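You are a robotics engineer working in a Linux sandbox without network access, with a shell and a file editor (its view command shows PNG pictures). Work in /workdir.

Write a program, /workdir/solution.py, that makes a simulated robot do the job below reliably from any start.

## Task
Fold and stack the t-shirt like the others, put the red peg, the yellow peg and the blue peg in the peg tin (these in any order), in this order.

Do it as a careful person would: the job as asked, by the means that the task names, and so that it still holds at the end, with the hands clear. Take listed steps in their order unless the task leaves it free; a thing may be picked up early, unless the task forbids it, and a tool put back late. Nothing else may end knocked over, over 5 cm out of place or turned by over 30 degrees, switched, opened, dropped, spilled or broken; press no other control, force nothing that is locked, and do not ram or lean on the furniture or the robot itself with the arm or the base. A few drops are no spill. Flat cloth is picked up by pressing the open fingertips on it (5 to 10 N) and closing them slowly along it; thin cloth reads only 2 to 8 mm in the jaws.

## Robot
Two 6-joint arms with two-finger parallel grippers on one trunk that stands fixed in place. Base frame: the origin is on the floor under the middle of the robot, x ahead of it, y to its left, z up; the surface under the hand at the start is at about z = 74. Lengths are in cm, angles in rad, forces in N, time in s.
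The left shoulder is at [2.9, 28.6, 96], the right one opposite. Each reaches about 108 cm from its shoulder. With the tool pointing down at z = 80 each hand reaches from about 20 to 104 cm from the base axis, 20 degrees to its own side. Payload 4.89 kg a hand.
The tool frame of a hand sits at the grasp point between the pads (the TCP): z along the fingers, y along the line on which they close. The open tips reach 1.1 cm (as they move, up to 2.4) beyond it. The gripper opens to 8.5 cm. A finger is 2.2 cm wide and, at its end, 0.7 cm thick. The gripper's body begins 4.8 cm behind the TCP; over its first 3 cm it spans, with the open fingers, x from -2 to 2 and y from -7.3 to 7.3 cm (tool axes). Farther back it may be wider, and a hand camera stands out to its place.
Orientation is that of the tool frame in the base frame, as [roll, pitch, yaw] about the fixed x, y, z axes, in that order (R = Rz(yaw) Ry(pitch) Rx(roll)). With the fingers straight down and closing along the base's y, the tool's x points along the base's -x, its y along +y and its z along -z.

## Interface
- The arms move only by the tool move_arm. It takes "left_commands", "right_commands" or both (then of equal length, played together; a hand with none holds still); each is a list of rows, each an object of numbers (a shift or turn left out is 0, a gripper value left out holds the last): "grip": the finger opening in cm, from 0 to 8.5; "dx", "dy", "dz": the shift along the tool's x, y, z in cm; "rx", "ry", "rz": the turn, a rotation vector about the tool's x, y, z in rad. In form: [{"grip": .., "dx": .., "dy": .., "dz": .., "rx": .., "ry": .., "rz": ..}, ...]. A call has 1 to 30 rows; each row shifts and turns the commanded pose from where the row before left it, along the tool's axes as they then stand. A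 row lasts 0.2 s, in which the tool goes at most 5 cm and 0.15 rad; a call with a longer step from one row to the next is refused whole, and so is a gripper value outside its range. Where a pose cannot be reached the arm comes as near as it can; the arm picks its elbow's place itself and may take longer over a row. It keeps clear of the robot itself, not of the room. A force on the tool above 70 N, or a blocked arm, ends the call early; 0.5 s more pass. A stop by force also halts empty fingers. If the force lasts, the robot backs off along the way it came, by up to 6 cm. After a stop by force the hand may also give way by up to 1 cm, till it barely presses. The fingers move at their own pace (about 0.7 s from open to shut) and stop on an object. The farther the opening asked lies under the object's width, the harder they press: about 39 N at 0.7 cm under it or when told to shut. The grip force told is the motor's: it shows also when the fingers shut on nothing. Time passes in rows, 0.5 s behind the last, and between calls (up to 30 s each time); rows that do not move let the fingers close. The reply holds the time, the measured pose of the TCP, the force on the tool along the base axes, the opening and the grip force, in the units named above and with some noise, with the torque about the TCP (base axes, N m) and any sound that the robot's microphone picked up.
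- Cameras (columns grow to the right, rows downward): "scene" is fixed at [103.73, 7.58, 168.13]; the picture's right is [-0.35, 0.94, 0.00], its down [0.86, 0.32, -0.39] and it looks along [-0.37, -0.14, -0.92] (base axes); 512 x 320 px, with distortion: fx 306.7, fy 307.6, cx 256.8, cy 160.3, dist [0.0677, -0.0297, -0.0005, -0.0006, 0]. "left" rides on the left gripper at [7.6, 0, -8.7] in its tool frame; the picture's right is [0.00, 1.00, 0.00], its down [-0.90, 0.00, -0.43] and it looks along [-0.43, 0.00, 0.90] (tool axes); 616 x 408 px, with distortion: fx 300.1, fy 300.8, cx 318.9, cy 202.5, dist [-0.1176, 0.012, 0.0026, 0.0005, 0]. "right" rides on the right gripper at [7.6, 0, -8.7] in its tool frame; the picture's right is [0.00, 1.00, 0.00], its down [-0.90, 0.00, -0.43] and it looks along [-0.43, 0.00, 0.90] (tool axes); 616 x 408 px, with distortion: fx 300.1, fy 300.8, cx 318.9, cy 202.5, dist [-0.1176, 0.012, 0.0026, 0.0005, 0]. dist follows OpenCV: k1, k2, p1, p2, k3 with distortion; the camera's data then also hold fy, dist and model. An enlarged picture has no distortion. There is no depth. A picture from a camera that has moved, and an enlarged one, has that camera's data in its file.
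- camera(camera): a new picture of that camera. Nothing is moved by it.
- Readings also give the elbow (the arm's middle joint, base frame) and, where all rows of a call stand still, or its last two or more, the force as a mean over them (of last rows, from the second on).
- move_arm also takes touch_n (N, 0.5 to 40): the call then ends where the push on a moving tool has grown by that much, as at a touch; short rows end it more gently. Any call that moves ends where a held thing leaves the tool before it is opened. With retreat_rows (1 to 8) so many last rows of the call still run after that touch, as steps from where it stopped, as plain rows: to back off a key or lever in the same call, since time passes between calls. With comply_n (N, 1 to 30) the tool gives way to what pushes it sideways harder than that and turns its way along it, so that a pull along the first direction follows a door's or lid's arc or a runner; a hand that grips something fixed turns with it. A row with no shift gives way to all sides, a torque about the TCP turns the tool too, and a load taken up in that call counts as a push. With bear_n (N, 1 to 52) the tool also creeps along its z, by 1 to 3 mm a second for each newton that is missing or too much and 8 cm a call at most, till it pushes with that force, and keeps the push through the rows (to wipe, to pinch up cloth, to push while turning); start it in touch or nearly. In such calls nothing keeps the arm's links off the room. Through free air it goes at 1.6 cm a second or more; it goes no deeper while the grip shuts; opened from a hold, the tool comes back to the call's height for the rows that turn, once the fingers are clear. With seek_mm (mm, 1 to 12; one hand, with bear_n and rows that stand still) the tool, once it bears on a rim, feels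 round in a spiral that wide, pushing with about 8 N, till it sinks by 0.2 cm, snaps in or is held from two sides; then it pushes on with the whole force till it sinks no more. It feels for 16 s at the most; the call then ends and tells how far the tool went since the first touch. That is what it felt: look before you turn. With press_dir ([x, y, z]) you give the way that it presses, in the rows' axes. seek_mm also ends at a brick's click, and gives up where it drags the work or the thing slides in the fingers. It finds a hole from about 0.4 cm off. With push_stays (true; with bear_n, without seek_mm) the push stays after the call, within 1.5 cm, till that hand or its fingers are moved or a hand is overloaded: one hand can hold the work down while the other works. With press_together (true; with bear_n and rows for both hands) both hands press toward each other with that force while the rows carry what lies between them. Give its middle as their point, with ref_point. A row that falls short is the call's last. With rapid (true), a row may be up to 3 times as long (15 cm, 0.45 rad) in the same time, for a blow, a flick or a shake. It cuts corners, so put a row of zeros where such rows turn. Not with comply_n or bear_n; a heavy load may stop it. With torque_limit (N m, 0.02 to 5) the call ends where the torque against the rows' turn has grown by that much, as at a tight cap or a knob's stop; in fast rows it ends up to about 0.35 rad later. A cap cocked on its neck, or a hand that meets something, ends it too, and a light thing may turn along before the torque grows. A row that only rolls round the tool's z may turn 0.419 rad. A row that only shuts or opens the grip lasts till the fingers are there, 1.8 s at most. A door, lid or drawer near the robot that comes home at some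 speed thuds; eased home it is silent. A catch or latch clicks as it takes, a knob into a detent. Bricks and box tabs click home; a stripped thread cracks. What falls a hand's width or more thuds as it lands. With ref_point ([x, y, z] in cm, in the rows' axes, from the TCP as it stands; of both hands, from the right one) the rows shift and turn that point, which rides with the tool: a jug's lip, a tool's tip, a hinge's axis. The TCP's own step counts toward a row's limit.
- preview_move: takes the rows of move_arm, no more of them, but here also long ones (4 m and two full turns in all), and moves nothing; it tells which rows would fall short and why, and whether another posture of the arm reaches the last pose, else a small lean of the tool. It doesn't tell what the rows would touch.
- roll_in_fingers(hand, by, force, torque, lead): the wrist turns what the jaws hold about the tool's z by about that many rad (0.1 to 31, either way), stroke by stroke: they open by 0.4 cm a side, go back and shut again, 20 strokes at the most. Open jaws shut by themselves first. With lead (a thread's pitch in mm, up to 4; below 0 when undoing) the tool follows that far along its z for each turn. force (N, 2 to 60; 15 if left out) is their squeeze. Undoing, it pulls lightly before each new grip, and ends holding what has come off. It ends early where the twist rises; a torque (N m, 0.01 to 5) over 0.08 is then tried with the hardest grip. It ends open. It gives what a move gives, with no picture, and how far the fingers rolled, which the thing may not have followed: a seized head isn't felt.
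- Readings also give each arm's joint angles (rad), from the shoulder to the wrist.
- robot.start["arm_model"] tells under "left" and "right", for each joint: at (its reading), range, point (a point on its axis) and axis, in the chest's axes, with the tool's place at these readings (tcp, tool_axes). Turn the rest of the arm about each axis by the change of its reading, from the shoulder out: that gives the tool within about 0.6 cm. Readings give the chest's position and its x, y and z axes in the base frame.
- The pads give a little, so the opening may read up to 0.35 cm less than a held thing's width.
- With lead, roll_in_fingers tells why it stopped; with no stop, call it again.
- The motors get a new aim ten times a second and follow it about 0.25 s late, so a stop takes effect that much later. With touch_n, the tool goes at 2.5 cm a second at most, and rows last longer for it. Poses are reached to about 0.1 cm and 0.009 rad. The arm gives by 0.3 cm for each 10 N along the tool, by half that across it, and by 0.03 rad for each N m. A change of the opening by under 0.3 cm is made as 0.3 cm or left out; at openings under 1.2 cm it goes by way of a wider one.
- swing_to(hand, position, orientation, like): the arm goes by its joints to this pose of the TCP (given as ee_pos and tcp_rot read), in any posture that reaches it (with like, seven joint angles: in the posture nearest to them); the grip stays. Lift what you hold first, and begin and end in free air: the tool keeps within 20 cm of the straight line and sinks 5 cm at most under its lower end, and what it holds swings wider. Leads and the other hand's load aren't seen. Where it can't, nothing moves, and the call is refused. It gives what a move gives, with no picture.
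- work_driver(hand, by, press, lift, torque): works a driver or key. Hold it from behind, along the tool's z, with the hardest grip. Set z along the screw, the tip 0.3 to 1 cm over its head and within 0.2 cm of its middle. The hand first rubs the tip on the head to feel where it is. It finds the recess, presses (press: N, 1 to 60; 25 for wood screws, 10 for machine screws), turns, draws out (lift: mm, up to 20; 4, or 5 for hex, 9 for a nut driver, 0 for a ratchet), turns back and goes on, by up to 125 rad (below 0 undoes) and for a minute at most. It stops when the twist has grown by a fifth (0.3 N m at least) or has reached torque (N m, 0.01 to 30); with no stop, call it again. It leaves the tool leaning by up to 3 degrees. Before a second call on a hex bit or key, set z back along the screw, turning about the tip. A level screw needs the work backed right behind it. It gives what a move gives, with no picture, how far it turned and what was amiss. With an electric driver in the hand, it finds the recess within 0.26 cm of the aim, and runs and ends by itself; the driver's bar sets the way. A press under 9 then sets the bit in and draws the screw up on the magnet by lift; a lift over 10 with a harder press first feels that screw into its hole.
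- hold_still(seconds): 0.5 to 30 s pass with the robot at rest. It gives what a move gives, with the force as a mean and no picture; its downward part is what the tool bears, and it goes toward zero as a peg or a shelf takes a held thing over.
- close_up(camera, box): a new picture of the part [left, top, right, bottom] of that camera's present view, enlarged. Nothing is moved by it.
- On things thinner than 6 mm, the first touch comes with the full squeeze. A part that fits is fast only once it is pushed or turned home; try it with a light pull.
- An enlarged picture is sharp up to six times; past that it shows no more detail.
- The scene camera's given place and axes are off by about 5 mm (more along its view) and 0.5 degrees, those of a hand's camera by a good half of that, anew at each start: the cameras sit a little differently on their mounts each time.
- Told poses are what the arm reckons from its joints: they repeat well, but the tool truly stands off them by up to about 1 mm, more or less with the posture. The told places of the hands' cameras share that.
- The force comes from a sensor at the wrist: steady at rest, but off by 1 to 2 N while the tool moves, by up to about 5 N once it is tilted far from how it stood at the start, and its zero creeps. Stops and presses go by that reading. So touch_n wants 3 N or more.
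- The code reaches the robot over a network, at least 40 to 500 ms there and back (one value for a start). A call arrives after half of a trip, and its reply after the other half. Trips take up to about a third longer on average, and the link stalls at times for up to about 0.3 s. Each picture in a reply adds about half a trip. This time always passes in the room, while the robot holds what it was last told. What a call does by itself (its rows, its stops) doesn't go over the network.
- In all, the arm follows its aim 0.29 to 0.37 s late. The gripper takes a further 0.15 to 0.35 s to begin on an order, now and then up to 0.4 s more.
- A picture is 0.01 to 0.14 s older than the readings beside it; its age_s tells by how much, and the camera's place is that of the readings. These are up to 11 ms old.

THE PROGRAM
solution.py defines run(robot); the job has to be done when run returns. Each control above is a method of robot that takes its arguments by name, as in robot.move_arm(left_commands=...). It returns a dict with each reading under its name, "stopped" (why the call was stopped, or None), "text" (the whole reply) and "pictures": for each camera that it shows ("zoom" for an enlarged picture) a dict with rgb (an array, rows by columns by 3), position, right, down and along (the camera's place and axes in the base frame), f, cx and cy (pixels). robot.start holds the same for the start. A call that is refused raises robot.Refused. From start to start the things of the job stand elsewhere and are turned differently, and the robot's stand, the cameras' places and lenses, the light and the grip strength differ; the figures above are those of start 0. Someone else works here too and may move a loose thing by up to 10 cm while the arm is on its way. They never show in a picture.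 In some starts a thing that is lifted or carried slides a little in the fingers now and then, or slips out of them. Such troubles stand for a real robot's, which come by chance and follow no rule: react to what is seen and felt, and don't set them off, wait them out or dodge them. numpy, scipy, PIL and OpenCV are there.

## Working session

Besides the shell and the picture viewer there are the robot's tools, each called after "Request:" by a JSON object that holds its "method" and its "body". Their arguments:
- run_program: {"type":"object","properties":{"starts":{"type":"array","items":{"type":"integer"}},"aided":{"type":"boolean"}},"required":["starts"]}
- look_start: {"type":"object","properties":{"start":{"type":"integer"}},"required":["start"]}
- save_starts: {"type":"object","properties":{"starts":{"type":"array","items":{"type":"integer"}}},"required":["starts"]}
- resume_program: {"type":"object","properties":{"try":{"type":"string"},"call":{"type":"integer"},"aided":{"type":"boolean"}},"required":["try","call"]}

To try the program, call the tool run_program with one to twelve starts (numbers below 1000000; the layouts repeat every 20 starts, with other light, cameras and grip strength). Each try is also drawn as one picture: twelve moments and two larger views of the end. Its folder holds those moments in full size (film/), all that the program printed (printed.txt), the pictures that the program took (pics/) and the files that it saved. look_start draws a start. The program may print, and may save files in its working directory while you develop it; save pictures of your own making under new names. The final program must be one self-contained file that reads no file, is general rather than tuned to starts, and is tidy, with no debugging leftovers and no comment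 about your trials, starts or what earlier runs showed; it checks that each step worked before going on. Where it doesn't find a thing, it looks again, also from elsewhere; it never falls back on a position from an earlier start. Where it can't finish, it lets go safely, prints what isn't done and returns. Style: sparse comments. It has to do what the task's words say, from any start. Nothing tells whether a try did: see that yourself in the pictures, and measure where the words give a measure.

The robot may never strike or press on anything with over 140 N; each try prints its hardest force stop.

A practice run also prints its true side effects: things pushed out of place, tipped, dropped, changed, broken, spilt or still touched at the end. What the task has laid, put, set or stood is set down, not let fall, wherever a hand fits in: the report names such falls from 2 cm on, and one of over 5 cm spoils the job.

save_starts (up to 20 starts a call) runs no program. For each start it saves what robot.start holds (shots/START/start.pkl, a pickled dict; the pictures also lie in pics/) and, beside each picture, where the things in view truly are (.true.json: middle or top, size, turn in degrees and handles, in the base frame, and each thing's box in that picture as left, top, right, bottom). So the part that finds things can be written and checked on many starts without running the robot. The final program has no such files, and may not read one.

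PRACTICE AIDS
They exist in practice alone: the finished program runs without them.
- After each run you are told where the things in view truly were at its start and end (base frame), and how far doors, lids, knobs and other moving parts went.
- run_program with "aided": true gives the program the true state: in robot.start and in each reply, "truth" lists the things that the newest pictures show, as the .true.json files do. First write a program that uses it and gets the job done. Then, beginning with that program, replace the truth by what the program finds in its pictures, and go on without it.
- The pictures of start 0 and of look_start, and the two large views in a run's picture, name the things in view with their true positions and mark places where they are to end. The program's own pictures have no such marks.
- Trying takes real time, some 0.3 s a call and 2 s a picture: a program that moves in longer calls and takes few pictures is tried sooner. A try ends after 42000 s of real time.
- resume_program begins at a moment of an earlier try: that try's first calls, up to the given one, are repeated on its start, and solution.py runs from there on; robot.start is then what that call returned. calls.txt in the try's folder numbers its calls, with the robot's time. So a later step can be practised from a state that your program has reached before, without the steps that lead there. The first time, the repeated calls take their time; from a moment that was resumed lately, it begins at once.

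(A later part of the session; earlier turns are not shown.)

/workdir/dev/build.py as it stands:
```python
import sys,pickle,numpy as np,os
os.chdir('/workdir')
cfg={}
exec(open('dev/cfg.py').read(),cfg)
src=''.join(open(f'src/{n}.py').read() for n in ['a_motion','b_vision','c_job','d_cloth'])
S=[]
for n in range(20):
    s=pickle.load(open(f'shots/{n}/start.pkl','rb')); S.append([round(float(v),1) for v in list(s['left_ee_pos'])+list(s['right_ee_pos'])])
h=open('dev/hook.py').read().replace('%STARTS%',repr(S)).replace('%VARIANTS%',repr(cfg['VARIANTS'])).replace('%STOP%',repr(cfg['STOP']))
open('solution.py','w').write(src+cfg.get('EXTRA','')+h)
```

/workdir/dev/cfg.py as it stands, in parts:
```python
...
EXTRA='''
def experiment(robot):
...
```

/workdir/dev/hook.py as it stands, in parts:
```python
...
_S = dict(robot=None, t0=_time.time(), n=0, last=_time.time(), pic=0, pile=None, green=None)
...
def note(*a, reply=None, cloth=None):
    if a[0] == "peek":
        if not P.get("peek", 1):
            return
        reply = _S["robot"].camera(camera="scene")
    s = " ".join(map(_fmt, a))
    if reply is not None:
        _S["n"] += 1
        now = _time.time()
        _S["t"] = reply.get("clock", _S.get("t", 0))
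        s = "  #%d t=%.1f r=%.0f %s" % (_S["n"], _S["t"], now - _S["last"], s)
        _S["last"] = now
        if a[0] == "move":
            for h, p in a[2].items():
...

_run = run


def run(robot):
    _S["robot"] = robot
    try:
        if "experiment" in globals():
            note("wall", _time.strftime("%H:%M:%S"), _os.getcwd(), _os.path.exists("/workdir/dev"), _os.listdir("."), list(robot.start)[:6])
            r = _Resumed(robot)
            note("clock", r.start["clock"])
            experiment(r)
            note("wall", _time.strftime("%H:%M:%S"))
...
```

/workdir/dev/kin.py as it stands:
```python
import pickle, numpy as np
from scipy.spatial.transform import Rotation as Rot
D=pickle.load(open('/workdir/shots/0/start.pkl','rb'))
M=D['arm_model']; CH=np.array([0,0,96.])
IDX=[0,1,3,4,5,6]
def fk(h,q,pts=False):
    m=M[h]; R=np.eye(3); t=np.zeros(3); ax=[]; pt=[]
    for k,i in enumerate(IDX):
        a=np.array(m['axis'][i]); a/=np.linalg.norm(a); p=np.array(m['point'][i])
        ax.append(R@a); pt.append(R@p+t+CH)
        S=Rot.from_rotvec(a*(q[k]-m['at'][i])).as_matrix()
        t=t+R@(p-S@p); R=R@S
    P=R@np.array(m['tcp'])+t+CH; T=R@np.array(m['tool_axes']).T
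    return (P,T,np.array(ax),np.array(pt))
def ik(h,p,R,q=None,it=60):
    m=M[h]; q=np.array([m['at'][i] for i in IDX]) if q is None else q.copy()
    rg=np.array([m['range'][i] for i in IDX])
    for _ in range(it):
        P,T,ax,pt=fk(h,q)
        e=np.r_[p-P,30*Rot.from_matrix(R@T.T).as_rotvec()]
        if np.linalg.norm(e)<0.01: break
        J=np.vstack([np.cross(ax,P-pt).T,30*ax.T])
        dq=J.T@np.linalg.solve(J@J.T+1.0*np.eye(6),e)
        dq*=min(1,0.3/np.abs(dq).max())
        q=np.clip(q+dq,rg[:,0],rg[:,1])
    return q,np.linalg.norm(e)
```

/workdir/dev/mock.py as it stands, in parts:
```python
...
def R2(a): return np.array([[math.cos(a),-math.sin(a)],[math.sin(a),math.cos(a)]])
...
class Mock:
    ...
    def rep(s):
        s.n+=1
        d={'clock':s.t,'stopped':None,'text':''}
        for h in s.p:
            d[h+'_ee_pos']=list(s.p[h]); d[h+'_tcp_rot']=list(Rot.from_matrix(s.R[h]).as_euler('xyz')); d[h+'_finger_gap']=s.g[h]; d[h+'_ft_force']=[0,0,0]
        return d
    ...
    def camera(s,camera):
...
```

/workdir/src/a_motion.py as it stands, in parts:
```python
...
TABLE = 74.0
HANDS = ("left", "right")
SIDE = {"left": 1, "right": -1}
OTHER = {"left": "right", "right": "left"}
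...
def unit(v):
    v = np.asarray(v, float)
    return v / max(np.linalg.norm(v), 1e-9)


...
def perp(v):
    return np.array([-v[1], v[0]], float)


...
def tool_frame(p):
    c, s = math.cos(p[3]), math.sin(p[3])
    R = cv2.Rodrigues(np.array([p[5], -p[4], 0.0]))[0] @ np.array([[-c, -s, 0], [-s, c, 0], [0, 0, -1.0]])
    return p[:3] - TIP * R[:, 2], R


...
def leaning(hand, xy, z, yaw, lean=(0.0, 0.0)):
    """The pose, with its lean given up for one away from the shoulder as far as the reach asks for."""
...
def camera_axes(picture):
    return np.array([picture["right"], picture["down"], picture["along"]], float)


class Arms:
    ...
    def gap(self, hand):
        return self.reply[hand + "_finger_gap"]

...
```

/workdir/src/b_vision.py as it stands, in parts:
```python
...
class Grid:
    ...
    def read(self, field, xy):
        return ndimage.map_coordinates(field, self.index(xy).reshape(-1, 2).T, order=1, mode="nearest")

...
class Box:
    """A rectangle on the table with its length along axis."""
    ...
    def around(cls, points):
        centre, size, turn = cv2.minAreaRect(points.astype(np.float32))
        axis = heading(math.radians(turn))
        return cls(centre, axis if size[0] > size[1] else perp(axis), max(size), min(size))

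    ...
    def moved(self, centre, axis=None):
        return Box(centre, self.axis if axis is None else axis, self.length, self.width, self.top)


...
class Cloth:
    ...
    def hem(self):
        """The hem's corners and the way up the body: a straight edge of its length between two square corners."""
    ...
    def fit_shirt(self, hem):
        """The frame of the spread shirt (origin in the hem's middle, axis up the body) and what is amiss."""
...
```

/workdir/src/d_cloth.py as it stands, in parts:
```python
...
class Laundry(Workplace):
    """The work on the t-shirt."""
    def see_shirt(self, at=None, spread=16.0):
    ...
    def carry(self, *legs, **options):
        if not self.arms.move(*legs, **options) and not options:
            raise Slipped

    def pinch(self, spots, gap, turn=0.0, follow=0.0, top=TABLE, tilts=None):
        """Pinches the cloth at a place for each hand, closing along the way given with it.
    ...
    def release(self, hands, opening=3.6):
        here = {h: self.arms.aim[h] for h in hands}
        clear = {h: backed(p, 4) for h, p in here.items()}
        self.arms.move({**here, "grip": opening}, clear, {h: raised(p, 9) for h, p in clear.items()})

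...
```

```bash
cd /workdir; ls -d runs/009* runs/01*; for d in $(ls -d runs/009* runs/01*); do echo $d; grep -v "^pinpoint" $d/log.txt | sed 's/left:\[48.0 45.0 112.0|0.00|0.00 0.00\]//; s/truth.*top [0-9.]*//' | cut -c1-200; done
```

```text
runs/009_start9
runs/010_start18
runs/009_start9
wall 02:11:56 /workdir/runs/009_start9 True ['.link', 'solution.py', 'printed.txt', 'pics'] ['stopped', 'text', 'clock', 'left_ee_pos', 'left_tcp_rot', 'left_ft_force']
clock 5.70
  #1 t=8.2 r=32 move 4 { right:[72.0 -50.0 125.0|0.00|0.00 0.00]} l(e=0.1 g=8.52 F=[0 1 0]) r(e=0.0 g=8.52 F=[0 0 0])
  #2 t=8.2 r=2 look right 
  #3 t=10.3 r=6 move 4 { right:[76.5 -65.7 106.0|-0.32|0.00 0.00]} l(e=0.1 g=8.52 F=[0 0 0]) r(e=0.0 g=8.52 F=[0 1 0])
  #4 t=10.3 r=2 look right blue [77.0, -65.8, 77.1] 3.0/0 yellow [78.2, -66.4, 75.0] 0.0/0
  #5 t=12.6 r=7 move 5 { right:[76.5 -65.7 77.4|0.05|0.00 0.00]} l(e=0.1 g=8.04 F=[1 0 0]) r(e=0.1 g=8.04 F=[0 0 0])
press drag 5
  #6 t=16.2 r=23 move 13 {right:[70.5 -66.0 77.4|0.05|0.00 0.00]} r(e=0.8 g=8.08 F=[2 1 4])
  #7 t=17.6 r=9 move 2 {right:[70.5 -66.0 85.4|0.05|0.00 0.00]} r(e=0.1 g=8.04 F=[0 0 0])
  #8 t=19.8 r=7 move 3 { right:[76.5 -65.7 106.0|-0.32|0.00 0.00]} l(e=0.1 g=8.52 F=[0 0 1]) r(e=0.1 g=8.52 F=[0 0 0])
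  #9 t=19.8 r=2 look right blue [71.8, -65.9, 77.1] 4.0/0 yellow [73.3, -66.4, 75.0] 1.0/0
  #10 t=21.7 r=6 move 2 { right:[71.6 -66.0 106.0|-0.35|0.00 0.00]} l(e=0.1 g=8.52 F=[0 1 0]) r(e=0.1 g=8.52 F=[0 0 0])
  #11 t=21.7 r=2 look right
  #12 t=24.0 r=8 move 5 { right:[71.5 -66.0 77.4|0.10|0.00 0.00]} l(e=0.1 g=8.04 F=[0 0 0]) r(e=0.1 g=8.04 F=[0 0 0])
press drag 20
  #13 t=27.5 r=25 move 13 {right:[65.5 -66.6 77.4|0.10|0.00 0.00]} r(e=1.3 g=8.32 F=[10  1 20])
  #14 t=28.8 r=10 move 3 {right:[65.5 -66.6 85.4|0.10|0.00 0.00]} r(e=2.0 g=7.92 F=[ 0  0 -1]) STOP stopped in row 3 (right hand): the held thing left the tool; the commanded pose is now the
  #15 t=30.6 r=9 move 4 { right:[71.5 -66.0 106.0|-0.35|0.00 0.00]} l(e=0.1 g=8.52 F=[0 0 0]) r(e=0.1 g=8.52 F=[ 0  0 -1])
  #16 t=30.6 r=2 look right blue [66.1, -66.6, 77.1] 4.0/0 yellow [67.6, -67.1, 75.0] 1.0/0
  #17 t=32.3 r=5 move 2 { right:[65.9 -66.6 106.0|-0.39|0.00 0.00]} l(e=0.1 g=8.52 F=[0 0 1]) r(e=0.1 g=8.52 F=[0 0 0])
  #18 t=32.3 r=2 look right
push near [50.8 -67.9 73.5|0.09|0.00 0.00]
  #19 t=35.0 r=9 move 7 { right:[50.8 -67.9 73.5|0.09|0.00 0.00]} l(e=0.1 g=8.52 F=[0 0 0]) r(e=0.0 g=8.52 F=[0 0 0])
  #20 t=38.7 r=20 move 14 {right:[63.2 -66.8 73.5|0.09|0.00 0.00]} r(e=0.0 g=8.52 F=[-1  0  1])
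  #21 t=40.5 r=7 move 4 {right:[61.2 -67.0 83.5|0.09|0.00 0.00]} r(e=0.1 g=8.52 F=[0 0 0])
  #22 t=42.2 r=7 move 4 { right:[65.8 -66.6 106.0|-0.39|0.00 0.00]} l(e=0.1 g=8.52 F=[0 0 0]) r(e=0.1 g=8.52 F=[0 0 0])
  #23 t=42.2 r=2 look right blue [75.4, -65.3, 77.1] 6.0/0 yellow [76.0, -65.5, 75.0] 5.0/0
  #24 t=43.9 r=5 move 2 { right:[74.6 -65.3 106.0|-0.33|0.00 0.00]} l(e=0.1 g=8.52 F=[0 0 0]) r(e=0.1 g=8.52 F=[0 0 0])
  #25 t=43.9 r=3 look right
push far [89.9 -63.3 73.5|0.14|0.00 0.00]
  #26 t=46.6 r=10 move 7 { right:[89.9 -63.3 73.5|0.14|0.00 0.00]} l(e=0.1 g=8.52 F=[0 0 0]) r(e=0.1 g=8.52 F=[0 1 0])
  #27 t=50.1 r=24 move 13 {right:[77.7 -65.0 73.5|0.14|0.00 0.00]} r(e=0.1 g=8.52 F=[1 0 0])
  #28 t=51.9 r=11 move 4 {right:[79.6 -64.7 83.5|0.14|0.00 0.00]} r(e=0.1 g=8.52 F=[0 0 0])
  #29 t=53.6 r=6 move 4 { right:[75.1 -65.4 106.0|-0.33|0.00 0.00]} l(e=0.1 g=8.52 F=[0 0 1]) r(e=0.0 g=8.52 F=[0 0 0])
  #30 t=53.6 r=2 look right blue [65.3, -67.2, 77.1] 8.0/0 yellow [66.1, -67.2, 75.0] 7.0/0
  #31 t=55.3 r=5 move 2 { right:[65.3 -67.3 106.0|-0.40|0.00 0.00]} l(e=0.1 g=8.52 F=[0 0 1]) r(e=0.1 g=8.52 F=[1 0 0])
  #32 t=55.3 r=3 look right
push near skew [50.1 -69.5 73.5|0.15|0.00 0.00]
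  #33 t=58.0 r=8 move 7 { right:[50.1 -69.5 73.5|0.15|0.00 0.00]} l(e=0.1 g=8.52 F=[0 1 1]) r(e=0.2 g=8.52 F=[0 0 0])
  #34 t=61.5 r=19 move 13 {right:[62.0 -72.1 73.5|0.15|0.00 0.00]} r(e=0.1 g=8.52 F=[-1  0  0])
  #35 t=63.3 r=8 move 4 {right:[60.0 -72.4 83.5|0.15|0.00 0.00]} r(e=0.0 g=8.52 F=[0 0 0])
  #36 t=65.0 r=7 move 4 { right:[64.9 -67.3 106.0|-0.41|0.00 0.00]} l(e=0.1 g=8.52 F=[0 0 0]) r(e=0.1 g=8.52 F=[0 0 0])
  #37 t=65.0 r=2 look right blue [74.2, -68.8, 77.1] 12.0/0 yellow [74.8, -68.8, 75.0] 11.0/0
  #38 t=66.7 r=7 move 2 { right:[73.7 -69.0 106.0|-0.38|0.00 0.00]} l(e=0.1 g=8.52 F=[0 0 0]) r(e=0.1 g=8.52 F=[-1  0  0])
  #39 t=66.7 r=2 look right
push right [77.0 -81.6 73.5|1.82|-0.00 0.00]
  #40 t=70.2 r=13 move 11 { right:[77.0 -81.6 73.5|1.82|-0.00 0.00]} l(e=0.1 g=8.52 F=[0 0 1]) r(e=0.1 g=8.52 F=[0 0 0])
  #41 t=72.5 r=12 move 7 {right:[74.5 -77.0 73.5|1.82|-0.00 0.00]} r(e=0.0 g=8.52 F=[ 0 -1  0])
  #42 t=74.3 r=8 move 4 {right:[75.0 -78.9 83.5|1.82|-0.00 0.00]} r(e=0.1 g=8.52 F=[0 0 0])
  #43 t=77.0 r=12 move 9 { right:[73.8 -69.0 106.0|-0.38|0.00 0.00]} l(e=0.1 g=8.52 F=[0 0 1]) r(e=0.1 g=8.52 F=[-1  0 -1])
  #44 t=77.0 r=2 look right blue [72.2, -66.3, 77.1] 14.0/0 yellow [72.8, -66.3, 75.0] 13.0/0
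  #45 t=78.7 r=5 move 2 { right:[71.8 -66.4 106.0|-0.36|0.00 0.00]} l(e=0.1 g=8.52 F=[0 1 1]) r(e=0.1 g=8.52 F=[0 0 0])
  #46 t=78.7 r=2 look right
wall 02:17:58
runs/010_start18
wall 02:19:55 /workdir/runs/010_start18 True ['.link', 'solution.py', 'printed.txt', 'pics'] ['stopped', 'text', 'clock', 'left_ee_pos', 'left_tcp_rot', 'left_ft_force']
clock 6.10
  #1 t=8.7 r=35 move 4 { right:[72.0 -50.0 125.0|0.00|0.00 0.00]} l(e=0.1 g=8.53 F=[0 0 0]) r(e=0.1 g=8.53 F=[0 0 0])
  #2 t=8.7 r=2 look right 
  #3 t=10.8 r=6 move 4 { right:[89.7 -50.9 105.8|-0.11|0.10 -0.01]} l(e=0.1 g=8.53 F=[ 0 -1  0]) r(e=0.1 g=8.53 F=[ 0 -1  0])
  #4 t=10.8 r=2 look right blue [93.4, -51.4, 77.1] -25.0/0 yellow [93.9, -52.1, 75.0] -27.0/0
  #5 t=13.2 r=8 move 5 { right:[93.1 -51.1 77.4|-0.45|0.00 -0.00]} l(e=0.1 g=8.05 F=[ 0 -1  0]) r(e=0.2 g=8.05 F=[1 0 0])
press drag 5
  #6 t=16.8 r=23 move 13 {right:[87.7 -48.5 77.4|-0.45|0.00 -0.00]} r(e=0.9 g=8.07 F=[ 4 -2  5])
  #7 t=18.3 r=10 move 3 {right:[87.7 -48.5 85.4|-0.45|0.00 -0.00]} r(e=0.1 g=8.05 F=[ 0  0 -1])
  #8 t=19.9 r=6 move 3 { right:[90.0 -50.8 105.8|-0.10|0.10 -0.01]} l(e=0.1 g=8.53 F=[0 0 0]) r(e=0.1 g=8.53 F=[ 0  0 -1])
  #9 t=19.9 r=2 look right blue [88.7, -49.1, 77.1] -24.0/0 yellow [89.2, -49.8, 75.0] -27.0/0
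  #10 t=21.7 r=6 move 2 { right:[86.9 -48.9 106.0|-0.08|0.05 -0.00]} l(e=0.1 g=8.53 F=[0 0 0]) r(e=0.1 g=8.53 F=[ 0  0 -1])
  #11 t=21.7 r=2 look right
  #12 t=24.0 r=8 move 5 { right:[88.4 -49.0 77.4|-0.41|0.00 -0.00]} l(e=0.1 g=8.05 F=[0 0 0]) r(e=0.1 g=8.05 F=[0 0 0])
press drag 20
  #13 t=27.6 r=22 move 13 {right:[82.9 -46.6 77.4|-0.41|0.00 -0.00]} r(e=1.3 g=8.32 F=[ 9 -4 20])
  #14 t=28.9 r=9 move 3 {right:[82.9 -46.6 85.4|-0.41|0.00 -0.00]} r(e=2.2 g=8.53 F=[ 0  0 -1]) STOP stopped in row 3 (right hand): the held thing left the tool; the commanded pose is now the
  #15 t=30.7 r=5 move 4 { right:[86.8 -48.8 106.0|-0.08|0.05 -0.00]} l(e=0.1 g=8.53 F=[ 0  0 -1]) r(e=0.1 g=8.53 F=[0 0 0])
  #16 t=30.7 r=3 look right blue [83.6, -47.0, 77.1] -24.0/0 yellow [84.2, -47.6, 75.0] -27.0/0
  #17 t=32.5 r=4 move 2 { right:[83.5 -46.9 106.0|-0.06|0.00 0.00]} l(e=0.1 g=8.53 F=[ 0 -1  0]) r(e=0.1 g=8.53 F=[0 0 0])
  #18 t=32.5 r=2 look right
push near [69.7 -40.7 73.5|-0.42|0.00 -0.00]
  #19 t=35.3 r=9 move 7 { right:[69.7 -40.7 73.5|-0.42|0.00 -0.00]} l(e=0.1 g=8.53 F=[0 0 0]) r(e=0.1 g=8.53 F=[1 0 0])
  #20 t=38.9 r=17 move 13 {right:[81.0 -45.8 73.5|-0.42|0.00 -0.00]} r(e=0.1 g=8.53 F=[-1 -1  0])
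  #21 t=40.6 r=7 move 4 {right:[79.2 -45.0 83.5|-0.42|0.00 -0.00]} r(e=0.1 g=8.53 F=[0 0 0])
  #22 t=42.4 r=6 move 4 { right:[83.4 -46.8 106.0|-0.06|0.00 0.00]} l(e=0.1 g=8.53 F=[0 0 0]) r(e=0.1 g=8.53 F=[0 0 0])
  #23 t=42.4 r=2 look right blue [92.3, -50.5, 77.1] -23.0/0 yellow [92.1, -50.8, 75.0] -24.0/0
  #24 t=44.1 r=5 move 2 { right:[88.7 -50.0 105.8|-0.10|0.10 -0.01]} l(e=0.1 g=8.53 F=[0 0 0]) r(e=0.1 g=8.53 F=[ 0  0 -1])
  #25 t=44.1 r=3 look right
push far [105.8 -56.0 74.0|-0.39|0.42 -0.17]
  #26 t=46.9 r=7 move 7 { right:[105.8 -56.0 74.0|-0.39|0.42 -0.17]} l(e=0.1 g=8.53 F=[0 0 0]) r(e=0.1 g=8.53 F=[0 0 0])
  #27 t=50.4 r=28 move 13 {right:[94.3 -51.4 74.0|-0.39|0.42 -0.17]} r(e=0.1 g=8.53 F=[2 0 0])
  #28 t=52.2 r=7 move 4 {right:[96.2 -52.1 84.0|-0.39|0.42 -0.17]} r(e=0.1 g=8.53 F=[ 1 -1 -1])
  #29 t=54.1 r=6 move 5 { right:[88.8 -50.1 105.8|-0.10|0.10 -0.01]} l(e=0.1 g=8.53 F=[ 0 -1  0]) r(e=0.1 g=8.53 F=[ 0  0 -1])
  #30 t=54.1 r=2 look right blue [80.9, -46.1, 77.1] -22.0/0 yellow [81.9, -47.0, 75.0] -23.0/0
  #31 t=55.9 r=4 move 2 { right:[83.1 -47.1 106.0|-0.07|0.00 0.00]} l(e=0.1 g=8.53 F=[ 0 -1  0]) r(e=0.1 g=8.53 F=[ 1  0 -1])
  #32 t=55.9 r=2 look right
push near skew [66.7 -40.5 73.5|-0.38|0.00 -0.00]
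  #33 t=58.7 r=8 move 7 { right:[66.7 -40.5 73.5|-0.38|0.00 -0.00]} l(e=0.1 g=8.53 F=[0 0 0]) r(e=0.1 g=8.53 F=[0 0 0])
  #34 t=62.3 r=23 move 13 {right:[75.7 -48.7 73.5|-0.38|0.00 -0.00]} r(e=0.2 g=8.53 F=[0 0 0])
  #35 t=64.0 r=8 move 4 {right:[73.8 -48.0 83.5|-0.38|0.00 -0.00]} r(e=0.2 g=8.53 F=[ 0  0 -1])
  #36 t=65.8 r=6 move 4 { right:[80.6 -46.0 106.0|-0.05|0.00 0.00]} l(e=0.1 g=8.53 F=[ 0 -1  0]) r(e=0.1 g=8.53 F=[ 0  0 -1])
  #37 t=65.8 r=2 look right blue [87.8, -52.1, 77.1] -19.0/0 yellow [87.9, -52.4, 75.0] -20.0/0
  #38 t=67.7 r=4 move 2 { right:[87.4 -52.0 106.0|-0.12|0.00 0.00]} l(e=0.1 g=8.53 F=[ 0 -1  0]) r(e=0.0 g=8.53 F=[0 0 0])
  #39 t=67.7 r=2 look right
push right [83.4 -64.3 73.5|1.25|0.00 0.00]
  #40 t=70.6 r=9 move 8 { right:[83.4 -64.3 73.5|1.25|0.00 0.00]} l(e=0.1 g=8.53 F=[0 0 0]) r(e=0.1 g=8.53 F=[-1 -1  0])
  #41 t=73.0 r=11 move 7 {right:[83.8 -59.1 73.5|1.25|0.00 0.00]} r(e=0.1 g=8.53 F=[ 0 -1  0])
  #42 t=74.8 r=8 move 4 {right:[83.2 -61.0 83.5|1.25|0.00 0.00]} r(e=0.1 g=8.53 F=[0 0 0])
  #43 t=77.2 r=8 move 6 { right:[87.5 -52.0 106.0|-0.12|0.00 0.00]} l(e=0.1 g=8.53 F=[0 0 0]) r(e=0.1 g=8.53 F=[ 0 -1 -1])
  #44 t=77.2 r=2 look right blue [87.4, -49.1, 77.1] -17.0/0 yellow [87.7, -49.5, 75.0] -18.0/0
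wall 02:25:27
```

```bash
cd /workdir
cat dev/mock.py; cat dev/vt.py
```

```text
import sys,pickle,json,copy,os,math,numpy as np,cv2
sys.path.insert(0,'/workdir/dev')
from kin import ik,fk,IDX
from scipy.spatial.transform import Rotation as Rot
X0=[38,39.5,38.5,49.5,39,43.5,39,39.5,39.5,39.5,34.5,40,49,39,38.5,44.5,39.5,39.5,49.5,44.5]
YL=[34,49,50,43,45,40.5,45,55.5,55.5,35,28.5,34,35,48,34.5,35,54.5,35,44.5,39]
PILE={0:(70,-59),1:(85.7,-49),2:(84.6,-39),3:(95.5,-50),6:(66.5,-40.5),9:(76,-65),10:(73,-61),11:(66,-54),12:(81.5,-62),13:(74,-48),14:(74,-53),16:(74,-30)}
H=np.array([(0,0),(0,15),(22.8,15),(21.2,18),(29.2,24.1),(36.7,13.9),(40,6),(41,5.2),(39.3,2.5),(39,0)]); SH=np.vstack([H,H[::-1]*[1,-1]])
def R2(a): return np.array([[math.cos(a),-math.sin(a)],[math.sin(a),math.cos(a)]])
def rect(l,w): return np.array([[l,w],[l,-w],[-l,-w],[-l,w]])/2
class Refused(Exception): pass
def segd(a,b,c,d):
    t=np.linspace(0,1,12)[:,None]; return np.linalg.norm((a+(b-a)*t)[:,None]-(c+(d-c)*t)[None],axis=2).min()
class Mock:
    Refused=Refused
    def __init__(s,n):
        s.k=n; s.start=pickle.load(open(f'/workdir/shots/{n}/start.pkl','rb'))
        T={t['name']:t for t in json.load(open(f'/workdir/shots/{n}/pics/000_scene.true.json'))['things']}
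        s.obj={c:[np.array(T[c+' peg']['centre'][:2]),math.radians(T[c+' peg']['yaw'])] for c in('red','yellow','blue')}
        s.obj['tin']=[np.array(T['tin']['top'][:2]),math.radians(T['tin']['yaw'])]
        c=np.array(T['green t-shirt']['centre'][:2]); s.cloth=np.array([[1.4,12.8],[-10.7,1.8],[-5,-8.5],[8.8,-4.8],[7,6]])+c; s.sun=None; s.cz=76
        s.pile=np.array(PILE.get(n,(c[0],c[1]-28))); s.stage=0; s.held={}; s.awake=0
        s.p={h:np.array(s.start[h+'_ee_pos']) for h in('left','right')}
        s.R={h:Rot.from_euler('xyz',s.start[h+'_tcp_rot']).as_matrix() for h in s.p}
        s.q={h:ik(h,s.p[h],s.R[h])[0] for h in s.p}; s.g={h:8.5 for h in s.p}; s.t=0; s.n=0
    def rep(s):
        s.n+=1
        d={'clock':s.t,'stopped':None,'text':''}
        for h in s.p:
            d[h+'_ee_pos']=list(s.p[h]); d[h+'_tcp_rot']=list(Rot.from_matrix(s.R[h]).as_euler('xyz')); d[h+'_finger_gap']=s.g[h]; d[h+'_ft_force']=[0,0,0]
        return d
    def tip(s,h): return (s.p[h]+2.4*s.R[h][:,2])[:2]
    def yaw(s,h): return math.atan2(s.R[h][1,1],s.R[h][0,1])
    def grip(s,h,g):
        if g>0:
            s.g[h]=g
            if s.held.pop(h,(0,))[0]=='cloth' and not s.held: s.next(h)
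            return
        s.g[h]=0
        for k,(c,a) in sorted(s.obj.items(),key=lambda o:np.linalg.norm(o[1][0]-s.tip(h))):
            if np.linalg.norm(c-s.tip(h))<(7 if k=='tin' else 1.2): s.held[h]=(k,R2(-s.yaw(h))@(c-s.tip(h)),a-s.yaw(h)); s.g[h]=2.0 if k!='tin' else .1; return
        if cv2.pointPolygonTest(s.cloth.astype(np.float32),tuple(map(float,s.tip(h))),True)>-.5: s.held[h]=('cloth',); s.g[h]=.24
        else: print('missed',h,s.tip(h))
    def next(s,h):
        s.stage+=1; s.cz=74.4; L,Rr=s.tip('left'),s.tip('right'); m=(L+Rr)/2; s.sun=None
        def put(P,o,a): return np.array(P)@R2(a).T+o
        if s.stage<3: s.cloth=put([[2,0],[-10,5],[-28,8],[-45,0],[-30,-7],[-10,-4]],s.tip(h),2.0 if h=='right' else -2.0); s.awake=s.awake or s.t-10
        elif s.stage==3: s.cloth=put([[-1,24],[-1,-24],[14,-14],[28,2],[25,10],[16,11]],m,0)
        elif s.stage==4: s.cloth=put([[-1,23],[-1,-23],[7,-19],[6,-15],[28,-15],[28,15],[6,15],[7,19]],m,0)
        elif s.stage==5: s.cloth=put(SH,m+[2,0],math.pi); s.sun=m+[-26,0]
        elif s.stage==6: s.cloth=put(np.c_[np.minimum(SH[:,0],27),SH[:,1]],m+[0,-2],math.pi/2)
        elif s.stage==7: s.o=m+[2,0]; s.cloth=put(SH,s.o,math.pi)
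        elif s.stage==8: s.cloth=put(np.c_[SH[:,0],np.minimum(SH[:,1],9)],s.o,math.pi)
        elif s.stage==9: s.cloth=put(np.c_[SH[:,0],SH[:,1].clip(-9,9)],s.o,math.pi)
        elif s.stage==10: s.cloth=put(np.c_[SH[:,0].clip(19.3,99),SH[:,1].clip(-9,9)],s.o,math.pi)
        else: s.cloth=rect(21.5,18)+s.pile; s.cz=79.5; s.awake=s.t-s.awake
    def move_arm(s,**k):
        m=3 if k.get('rapid') else 1; assert not(m==3 and 'bear_n' in k)
        rows={h:k.get(h+'_commands') for h in s.p if k.get(h+'_commands')}; n=len(next(iter(rows.values()))); assert n<=30 and all(len(r)==n for r in rows.values())
        worst={h:(0,0) for h in rows}; near=99
        for i in range(n):
            for h in rows:
                r=rows[h][i]
                d=np.array([r.get(a,0) for a in('dx','dy','dz')]); w=np.array([r.get(a,0) for a in('rx','ry','rz')])
                assert np.linalg.norm(d)<=5*m and np.linalg.norm(w)<=.15*m,(d,w)
                s.p[h]=s.p[h]+s.R[h]@d; s.R[h]=s.R[h]@Rot.from_rotvec(w).as_matrix()
                q,e=ik(h,s.p[h],s.R[h],s.q[h]); worst[h]=np.maximum(worst[h],(e,np.abs(q-s.q[h]).max())); s.q[h]=q
                o=s.held.get(h)
                if o and o[0]!='cloth': s.obj[o[0]]=[s.tip(h)+R2(s.yaw(h))@o[1],o[2]+s.yaw(h)]
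            for h in rows:
                if 'grip' in rows[h][i]: s.grip(h,rows[h][i]['grip'])
            A,B=[np.vstack([fk(h,s.q[h])[3][2:],s.p[h]-8*s.R[h][:,2]]) for h in s.p]
            near=min(near,min(segd(A[a],A[a+1],B[b],B[b+1]) for a in range(4) for b in range(4)))
        for h in rows:
            if worst[h][0]>.2 or worst[h][1]>.6 or abs(np.sin(s.q[h][4]))<.3 or s.q[h][2]>2.5: print('call',s.n+1,'stage',s.stage,h,'err %.1f dq %.2f'%tuple(worst[h]),s.p[h],np.round(s.q[h],2))
        if near<13.5: print('call',s.n+1,'stage',s.stage,'arms %.0f apart'%near)
        s.t+=.2*n+.9
        d=s.rep()
        if k.get('touch_n')==4 and s.g['right']==0: s.p['right'][2]=80.6; d=s.rep(); d['stopped']='touch'
        return d
    def camera(s,camera):
        s.t+=.3; s.rep(); d={}; p=dict(s.start['pictures'][camera])
        if camera!='scene':
            R=s.R[camera]; p['position']=s.p[camera]+R@[7.6,0,-8.7]; p['right']=R@[0,1,0]; p['down']=R@[-.903,0,-.43]; p['along']=R@[-.43,0,.903]; p['dist']=[0]*5
            im=np.full_like(p['rgb'],(70,50,30))
            def poly(P,z,col):
                q=(np.c_[P,np.full(len(P),z)]-p['position'])@np.array([p['right'],p['down'],p['along']]).T
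                q[:,2]=np.maximum(q[:,2],3); cv2.fillPoly(im,[np.round(16*(q[:,:2]/q[:,2:]*p['f']+[p['cx'],p['cy']])).astype(np.int32)],col,cv2.LINE_AA,4)
            for i in range(8):
                for j in range(12): poly(rect(10.2,10.2)+[X0[s.k]+5+10*i,YL[s.k]-5-10*j],74,(205,200,195))
            poly(np.array([[-10.7,8.7],[8.5,8.7],[10.7,4],[10.7,-4],[8.5,-8.7],[-10.7,-8.7]])+s.pile,78,(40,70,160))
            for c in np.random.RandomState(0).uniform(-7,7,(40,2)): poly(rect(.6,.6)+c+s.pile,78.2,(25,45,110))
            c,a=s.obj['tin']; poly(rect(13,11)@R2(a).T+c,78.5,(215,210,200)); poly(rect(12.2,10.2)@R2(a).T+c,78.5,(150,138,110))
            for k,col in(('red',(170,20,20)),('yellow',(210,175,30)),('blue',(20,60,170))): poly(rect(8,2.1)@R2(s.obj[k][1]).T+s.obj[k][0],75,col)
            poly(s.cloth,s.cz,(40,120,55))
            if s.sun is not None: poly(rect(4.5,4.5)+s.sun,s.cz,(220,200,50))
            p['rgb']=im
        d['pictures']={camera:p}; return d
if __name__=='__main__':
    os.makedirs('/tmp/mock',exist_ok=True); os.chdir('/tmp/mock'); sys.path.insert(0,'/workdir'); import solution
    for n in sys.argv[1:]:
        open('log.txt','w'); m=Mock(int(n)); solution.run(m); print('start',n,'t %.0f cloth %.0f stage %d'%(m.t,m.awake,m.stage),*[l for l in open('log.txt') if l.startswith('park')])
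import sys,os,json,glob,time,pickle
src=''.join(open(f'/workdir/src/{n}.py').read() for n in ['a_motion','b_vision'])
VERB=[0]
def note(*a,**k):
    if VERB[0]: print('   ',*a)
exec(src)
np.set_printoptions(precision=1,suppress=True,linewidth=200)
def view(f,gap=8.5):
    p=json.load(open(f[:-4]+'.json')); p['rgb']=cv2.imread(f)[...,::-1].copy()
    y=np.array(p['right']); dn=np.array(p['down']); al=np.array(p['along'])
    z=unit(-0.43*dn+0.903*al); x=np.cross(y,z); R=np.c_[x,y,z]
    return View(p,(np.array(p['position'])-R@[7.6,0,-8.7],R),gap)
def show(grid,v,z=74.4):
    rgb,seen=grid.sample(v,z); im=np.clip(rgb[...,::-1]*210,0,255).astype(np.uint8); im[~seen]//=3
    return im
def up(im): return np.ascontiguousarray(im[::-1,::-1])
```

```bash
cd /workdir; python3 - <<'E'
s=open('dev/hook.py').read()
s=s.replace('''        reply = _S["robot"].camera(camera="scene")
''','''        if "scene" not in _S:
            _S["scene"] = _S["robot"].start.get("pictures", {}).get("scene") or _S["robot"].camera(camera="scene")["pictures"]["scene"]
        c = _S["scene"]
        tips = [tool_frame(p)[0] for p in _S["arms"].aim.values()]
        at = np.r_[a[1], 78.0] if len(a) > 1 else np.mean([t for h, t in zip(HANDS, tips) if _S["arms"].gap(h) < 7] or tips, axis=0)
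        at[2] = (at[2] + 74) / 2
        q = camera_axes(c) @ (at - c["position"])
        w = min((a[2] if len(a) > 2 else 38) * c["f"] / q[2], 200)
        u, v = np.clip(q[0] / q[2] * c["f"] + c["cx"], w, 511 - w), np.clip(q[1] / q[2] * c["f"] + c["cy"], 0.75 * w, 319 - 0.75 * w)
        reply = _S["robot"].close_up(camera="scene", box=[int(u - w), int(v - 0.75 * w), int(u + w), int(v + 0.75 * w)])
''')
s=s.replace('''_run = run
''','''_run = run
_init = Arms.__init__


def _arms(self, robot):
    _init(self, robot)
    _S["arms"] = self


Arms.__init__ = _arms
''')
open('dev/hook.py','w').write(s)
E
cat > dev/x1.py <<'E'

def tuck_side(self, shirt, side, half, drag, gap=3.2, lean=0.7):
    out = side * perp(shirt.axis)
    near, far = sorted((shirt.at(u, side * half) for u in (1.9, 36.4)), key=lambda xy: xy[0])
    own = "left" if out[1] > 0 else "right"
    self.pinch({OTHER[own]: (near, -out), own: (far, -out)}, gap, follow=1.0)
    base = dict(self.arms.aim)
    apart = {own: unit(far - near), OTHER[own]: unit(near - far)}

    def leg(inward, z, t, stretch):
        return {**{h: leaning(h, base[h][:2] + (t * drag - inward) * out + stretch * apart[h], TABLE + z, base[h][3],
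                              base[h][4:] - t * lean * out) for h in HANDS}, "step": 3.0}

    self.carry(leg(1.2, 4, 0, 0.2), leg(5.5, 9, 0, 0.4), leg(11.5, 14.5, 0, 0.4))
    note("peek")
    self.carry(leg(7.5, 9.5, 0.3, 0.4), leg(3.5, 5, 0.55, 0.4), leg(1, 2.6, 0.85, 0.3), leg(0, 1.5, 1, 0.2))
    note("peek")
    self.release(HANDS, 2.2)


def hang_across(self, strip, chest, gap=3.5, lean=0.8, drag=3.0):
    line = strip.length / 2 - chest
    across = np.sign(perp(strip.axis)[1])
    spots = {h: (strip.at(line, across * SIDE[h] * (strip.width / 2 - 1.9)), strip.axis) for h in HANDS}
    self.pinch(spots, gap, follow=1.0)
    base = dict(self.arms.aim)
    length = chest - gap / 2

    def leg(back, z, t, stretch):
        return {**{h: leaning(h, base[h][:2] + back * strip.axis + stretch * SIDE[h] * across * perp(strip.axis), TABLE + z, base[h][3],
                              t * lean * strip.axis) for h in HANDS}, "step": 3.0}

    self.carry(leg(0, 5, 0, 0.1), leg(4, 14, 0, 0.3), leg(9, length + 3, 0, 0.3), {**leg(9, length + 3, 0, 0.3), "rows": 2})
    note("peek")
    end = 9 - length - drag
    self.carry(leg(8, length - 1, 0, 0.3), leg(end + drag + 3, 5.5, 0.7, 0.3), leg(end, 2.2, 1, 0.2))
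    note("peek")
    self.release(HANDS, 2.4)


def experiment(robot):
    job = Laundry(robot)
    job.near, job.middle, job.far = 40.0, 2.24, 83.0
    job.table = Box((80, -6), (1, 0), 80, 120)
    cloth = job.see_shirt()
    shirt = cloth.fit_shirt(cloth.hem())[0]
    tuck_side(job, shirt, 1, 9.4, 3.0)
    cloth = job.see_shirt()
    local = shirt.local(cloth.points)
    edge = np.median([local[np.abs(local[:, 0] - u) < 0.5, 1].max() for u in range(4, 36, 2)])
    other = np.median([local[np.abs(local[:, 0] - u) < 0.5, 1].min() for u in range(4, 18, 2)])
    note("side", local.min(0), local.max(0), edge, other)
    shirt = shirt.moved(shirt.at(0, other + 15))
    tuck_side(job, shirt, -1, 9.4, 0.8)
    cloth = job.see_shirt()
    strip = Box.around(cloth.points)
    strip.axis *= np.sign(strip.axis @ shirt.axis)
    note("strip", strip)
    note("peek", strip.centre, 26)
    hang_across(job, strip, 22.6)
    cloth = job.see_shirt()
    note("bundle", Box.around(cloth.points))
    note("peek", cloth.centre, 18)
E
cat > dev/cfg.py <<'E'
VARIANTS={}
STOP=(900,4000)
EXTRA=open('/workdir/dev/x1.py').read()
E
python3 dev/build.py
cat > dev/rmock.py <<'E'
import sys,os; sys.path.insert(0,'/workdir/dev')
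from mock import *
os.makedirs('/tmp/mock',exist_ok=True); os.chdir('/tmp/mock'); sys.path.insert(0,'/workdir'); import solution
open('log.txt','w'); m=Mock(8); m.stage=7; m.o=np.array([81.3,2.0]); m.cloth=SH@R2(math.pi).T+m.o; m.cz=74.4
for k in m.obj: m.obj[k][0]=m.obj[k][0]+[0,25]
m.hold_still=lambda seconds:m.rep(); m.close_up=lambda camera,box:(m.rep() and {})
solution.run(m); print(''.join(l for l in open('log.txt') if not l.startswith('  #')))
E
python3 dev/rmock.py
```

```text
call 37 stage 10 left err 18.4 dq 0.33 [79.2  9.5 91. ] [ 0.2  1.5  0.   0.6  1.4 -1.4]
wall 02:29:37 /tmp/mock True ['map75.png', 'map01.png', 'map17.png', 'map86.png', 'map46.png', 'log.txt', 'map14.png', 'map13.png', 'map11.png', 'map09.png', 'map76.png', 'map81.png', 'map48.png', 'map66.png', 'map56.png', 'map116.png', 'map43.png', 'map35.png', 'map89.png', 'map15.png', 'map120.png', 'map21.png', 'map79.png', 'map08.png', 'map51.png', 'map58.png', 'map106.png', 'map19.png', 'map114.png', 'map65.png', 'map28.png', 'map32.png', 'map102.png', 'map41.png', 'map85.png', 'map69.png', 'map105.png', 'map53.png', 'map91.png', 'map96.png', 'map63.png', 'map111.png', 'map84.png', 'map93.png', 'map117.png', 'map87.png', 'map67.png', 'map68.png', 'map57.png', 'map108.png', 'map55.png', 'map90.png', 'map54.png', 'map26.png', 'map45.png', 'map99.png', 'map23.png', 'map77.png', 'map29.png', 'map40.png', 'map10.png', 'map83.png', 'map02.png', 'map04.png', 'map18.png', 'map52.png', 'map59.png', 'map27.png', 'map31.png', 'map88.png', 'map24.png', 'map22.png', 'map118.png', 'map72.png', 'map103.png', 'map101.png', 'map49.png', 'map06.png', 'map71.png', 'map34.png', 'map110.png', 'map98.png', 'map104.png', 'map39.png', 'map30.png', 'map07.png', 'map62.png', 'map73.png', 'map92.png', 'map03.png', 'map20.png',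 'map119.png', 'map78.png', 'map109.png', 'map38.png', 'map80.png', 'map94.png', 'map112.png', 'map25.png', 'map44.png', 'map36.png', 'map50.png', 'map33.png', 'map95.png', 'map16.png', 'map61.png', 'map37.png', 'map47.png', 'map82.png', 'map100.png', 'map113.png', 'map42.png', 'map12.png', 'map74.png', 'map05.png', 'map107.png', 'map60.png', 'map64.png', 'map115.png', 'map97.png', 'map70.png'] ['stopped', 'text', 'clock', 'left_ee_pos', 'left_tcp_rot', 'left_ft_force']
clock 0
cloth 1333 0.00 [60.9  2. ] map01
hem candidate [ 81.1 -12.8] [81.1 16.8] 29.70 0.20 0.03 0.22
pinch {left:[44.9 -7.4 74.5|-0.00|0.00 -0.00] right:[79.4 -7.4 74.5|-0.00|0.00 -0.00]}
cloth 1031 0.00 [61.3  6.1] map02
side [ -0.2 -24. ] [40.8  9. ] 9.02 -15.00
pinch {right:[44.9 11.4 74.5|-0.00|0.00 -0.00] left:[79.4 11.4 74.5|-0.00|0.00 -0.00]}
cloth 723 0.00 [61.8  2. ] map03
strip Box(61.0,2.0 180deg 41.0x18.0 top 74.0)
pinch {left:[63.1 9.1 74.5|-1.57|0.00 -0.00] right:[63.1 -5.1 74.5|1.57|0.00 0.00]}
cloth 367 0.00 [52.  2.] map04
bundle Box(51.2,2.0 180deg 21.5x18.0 top 74.0)
wall 02:29:38
```

```bash
cd /workdir; sed -i 's/note("wall", _time.strftime("%H:%M:%S"), .*/note("wall", _time.strftime("%H:%M:%S"))/' dev/hook.py
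python3 - <<'E'
s=open('/workdir/dev/x1.py').read()
s=s.replace("leg(4, 14, 0, 0.3), leg(9, length + 3, 0, 0.3), {**leg(9, length + 3, 0, 0.3), \"rows\": 2}","leg(2, 17, 0, 0.3), leg(6, length + 3, 0, 0.3), leg(18, length + 3, 0, 0.3), {**leg(18, length + 3, 0, 0.3), \"rows\": 3}")
s=s.replace("end = 9 - length - drag","end = 18 - length - drag").replace("leg(8, length - 1, 0, 0.3)","leg(17, length - 1, 0, 0.3)")
open('/workdir/dev/x1.py','w').write(s)
E
python3 dev/build.py; rm -rf /tmp/mock; python3 dev/rmock.py | head -3
```

```text
call 37 stage 10 left err 71.3 dq 1.68 [71.8  9.3 89.9] [ 0.1  1.9  0.  -1.1  1.3 -1.4]
call 37 stage 10 right err 5.7 dq 0.27 [71.3 -5.4 90.3] [ 0.3  1.4  0.   0.6  1.4 -1.4]
call 38 stage 10 left err 97.8 dq 2.89 [ 56.   18.2 127.6] [ 3.  -0.9  1.7 -0.1  1.4 -1.7]
```

Request:
{"method": "resume_program", "body": {"try": "008_start8", "call": 111, "aided": true}}

```text
start 8: the program ran to its end; ended at 220 s after 6 calls; force stops 0; side effects: none; picture: runs/011_start8/film.png
truly, at the start (base frame, cm): green t-shirt middle [82.3, -10.5, 77.0], its own corners (two of the hem, then the upper outer ends) [[78.9, -9.1, 74.1], [80.2, -3.4, 74.2], [78.1, -7.0, 76.3], [85.7, -10.7, 74.1]], the middle of its top edge [86.1, -4.3, 74.3], 21% lying open; red peg middle [69.8, 29.8, 74.8], turned 1.0 degrees; tin top [92.7, 31.8, 74.4], turned -70.0 degrees; yellow peg middle [63.0, 17.6, 74.8], turned 104.0 degrees; blue peg middle [75.6, 20.2, 74.8], turned -18.0 degrees
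truly, at the end (base frame, cm): green t-shirt middle [60.7, 4.9, 74.5], its own corners (two of the hem, then the upper outer ends) [[80.9, 17.8, 74.2], [83.0, -2.7, 75.9], [48.6, 0.9, 75.8], [50.0, 26.4, 74.6]], the middle of its top edge [41.4, 2.5, 74.2], 72% lying open; red peg middle [69.0, 35.0, 74.8], turned -1.0 degrees; tin top [92.7, 31.8, 74.4], turned -70.0 degrees; yellow peg middle [54.7, 35.0, 74.8], turned -179.0 degrees; blue peg middle [78.9, 43.1, 74.8], turned -1.0 degrees
~~~~~^^^^^^^^^^^^^
  File "solution.py", line 505, in fit_shirt
    a, b, up = hem
    ^^^^^^^^
TypeError: cannot unpack non-iterable NoneType object
```

```bash
cd /workdir; d=$(ls -d runs/011*); cat $d/log.txt | sed 's/left:\[48.0 45.0 112.0|0.00|0.00 0.00\]//' | cut -c1-230; ls $d/pics | tr '\n' ' '
```

```text
wall 03:21:14
clock 215.60
  #1 t=219.2 r=3080 move 7 {left:[56.0 18.2 125.0|0.00|0.00 0.00] right:[56.0 -13.8 125.0|0.00|0.00 0.00]} l(e=0.2 g=8.48 F=[0 0 0]) r(e=0.2 g=8.53 F=[0 0 0])
  #2 t=219.2 r=3 look left truth [[80.9, 17.8, 74.2], [83.0, -2.7, 75.9], [48.6, 0.9, 75.8], [50.0, 26.4, 74.6]] neck [41.4, 2.5, 74.2] open 0.72 top 76.9
  #3 t=219.2 r=2 look right
cloth 1063 0.00 [61.4  6.1] map01
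Traceback (most recent call last):
  File "solution.py", line 1266, in run
    experiment(r)
    ~~~~~~~~~~^^^
  File "solution.py", line 1135, in experiment
    shirt = cloth.fit_shirt(cloth.hem())[0]
            ~~~~~~~~~~~~~~~^^^^^^^^^^^^^
  File "solution.py", line 505, in fit_shirt
    a, b, up = hem
    ^^^^^^^^
TypeError: cannot unpack non-iterable NoneType object

139_left.json 139_left.png 140_right.json 140_right.png 143_left.json 143_left.png 144_right.json 144_right.png 
```

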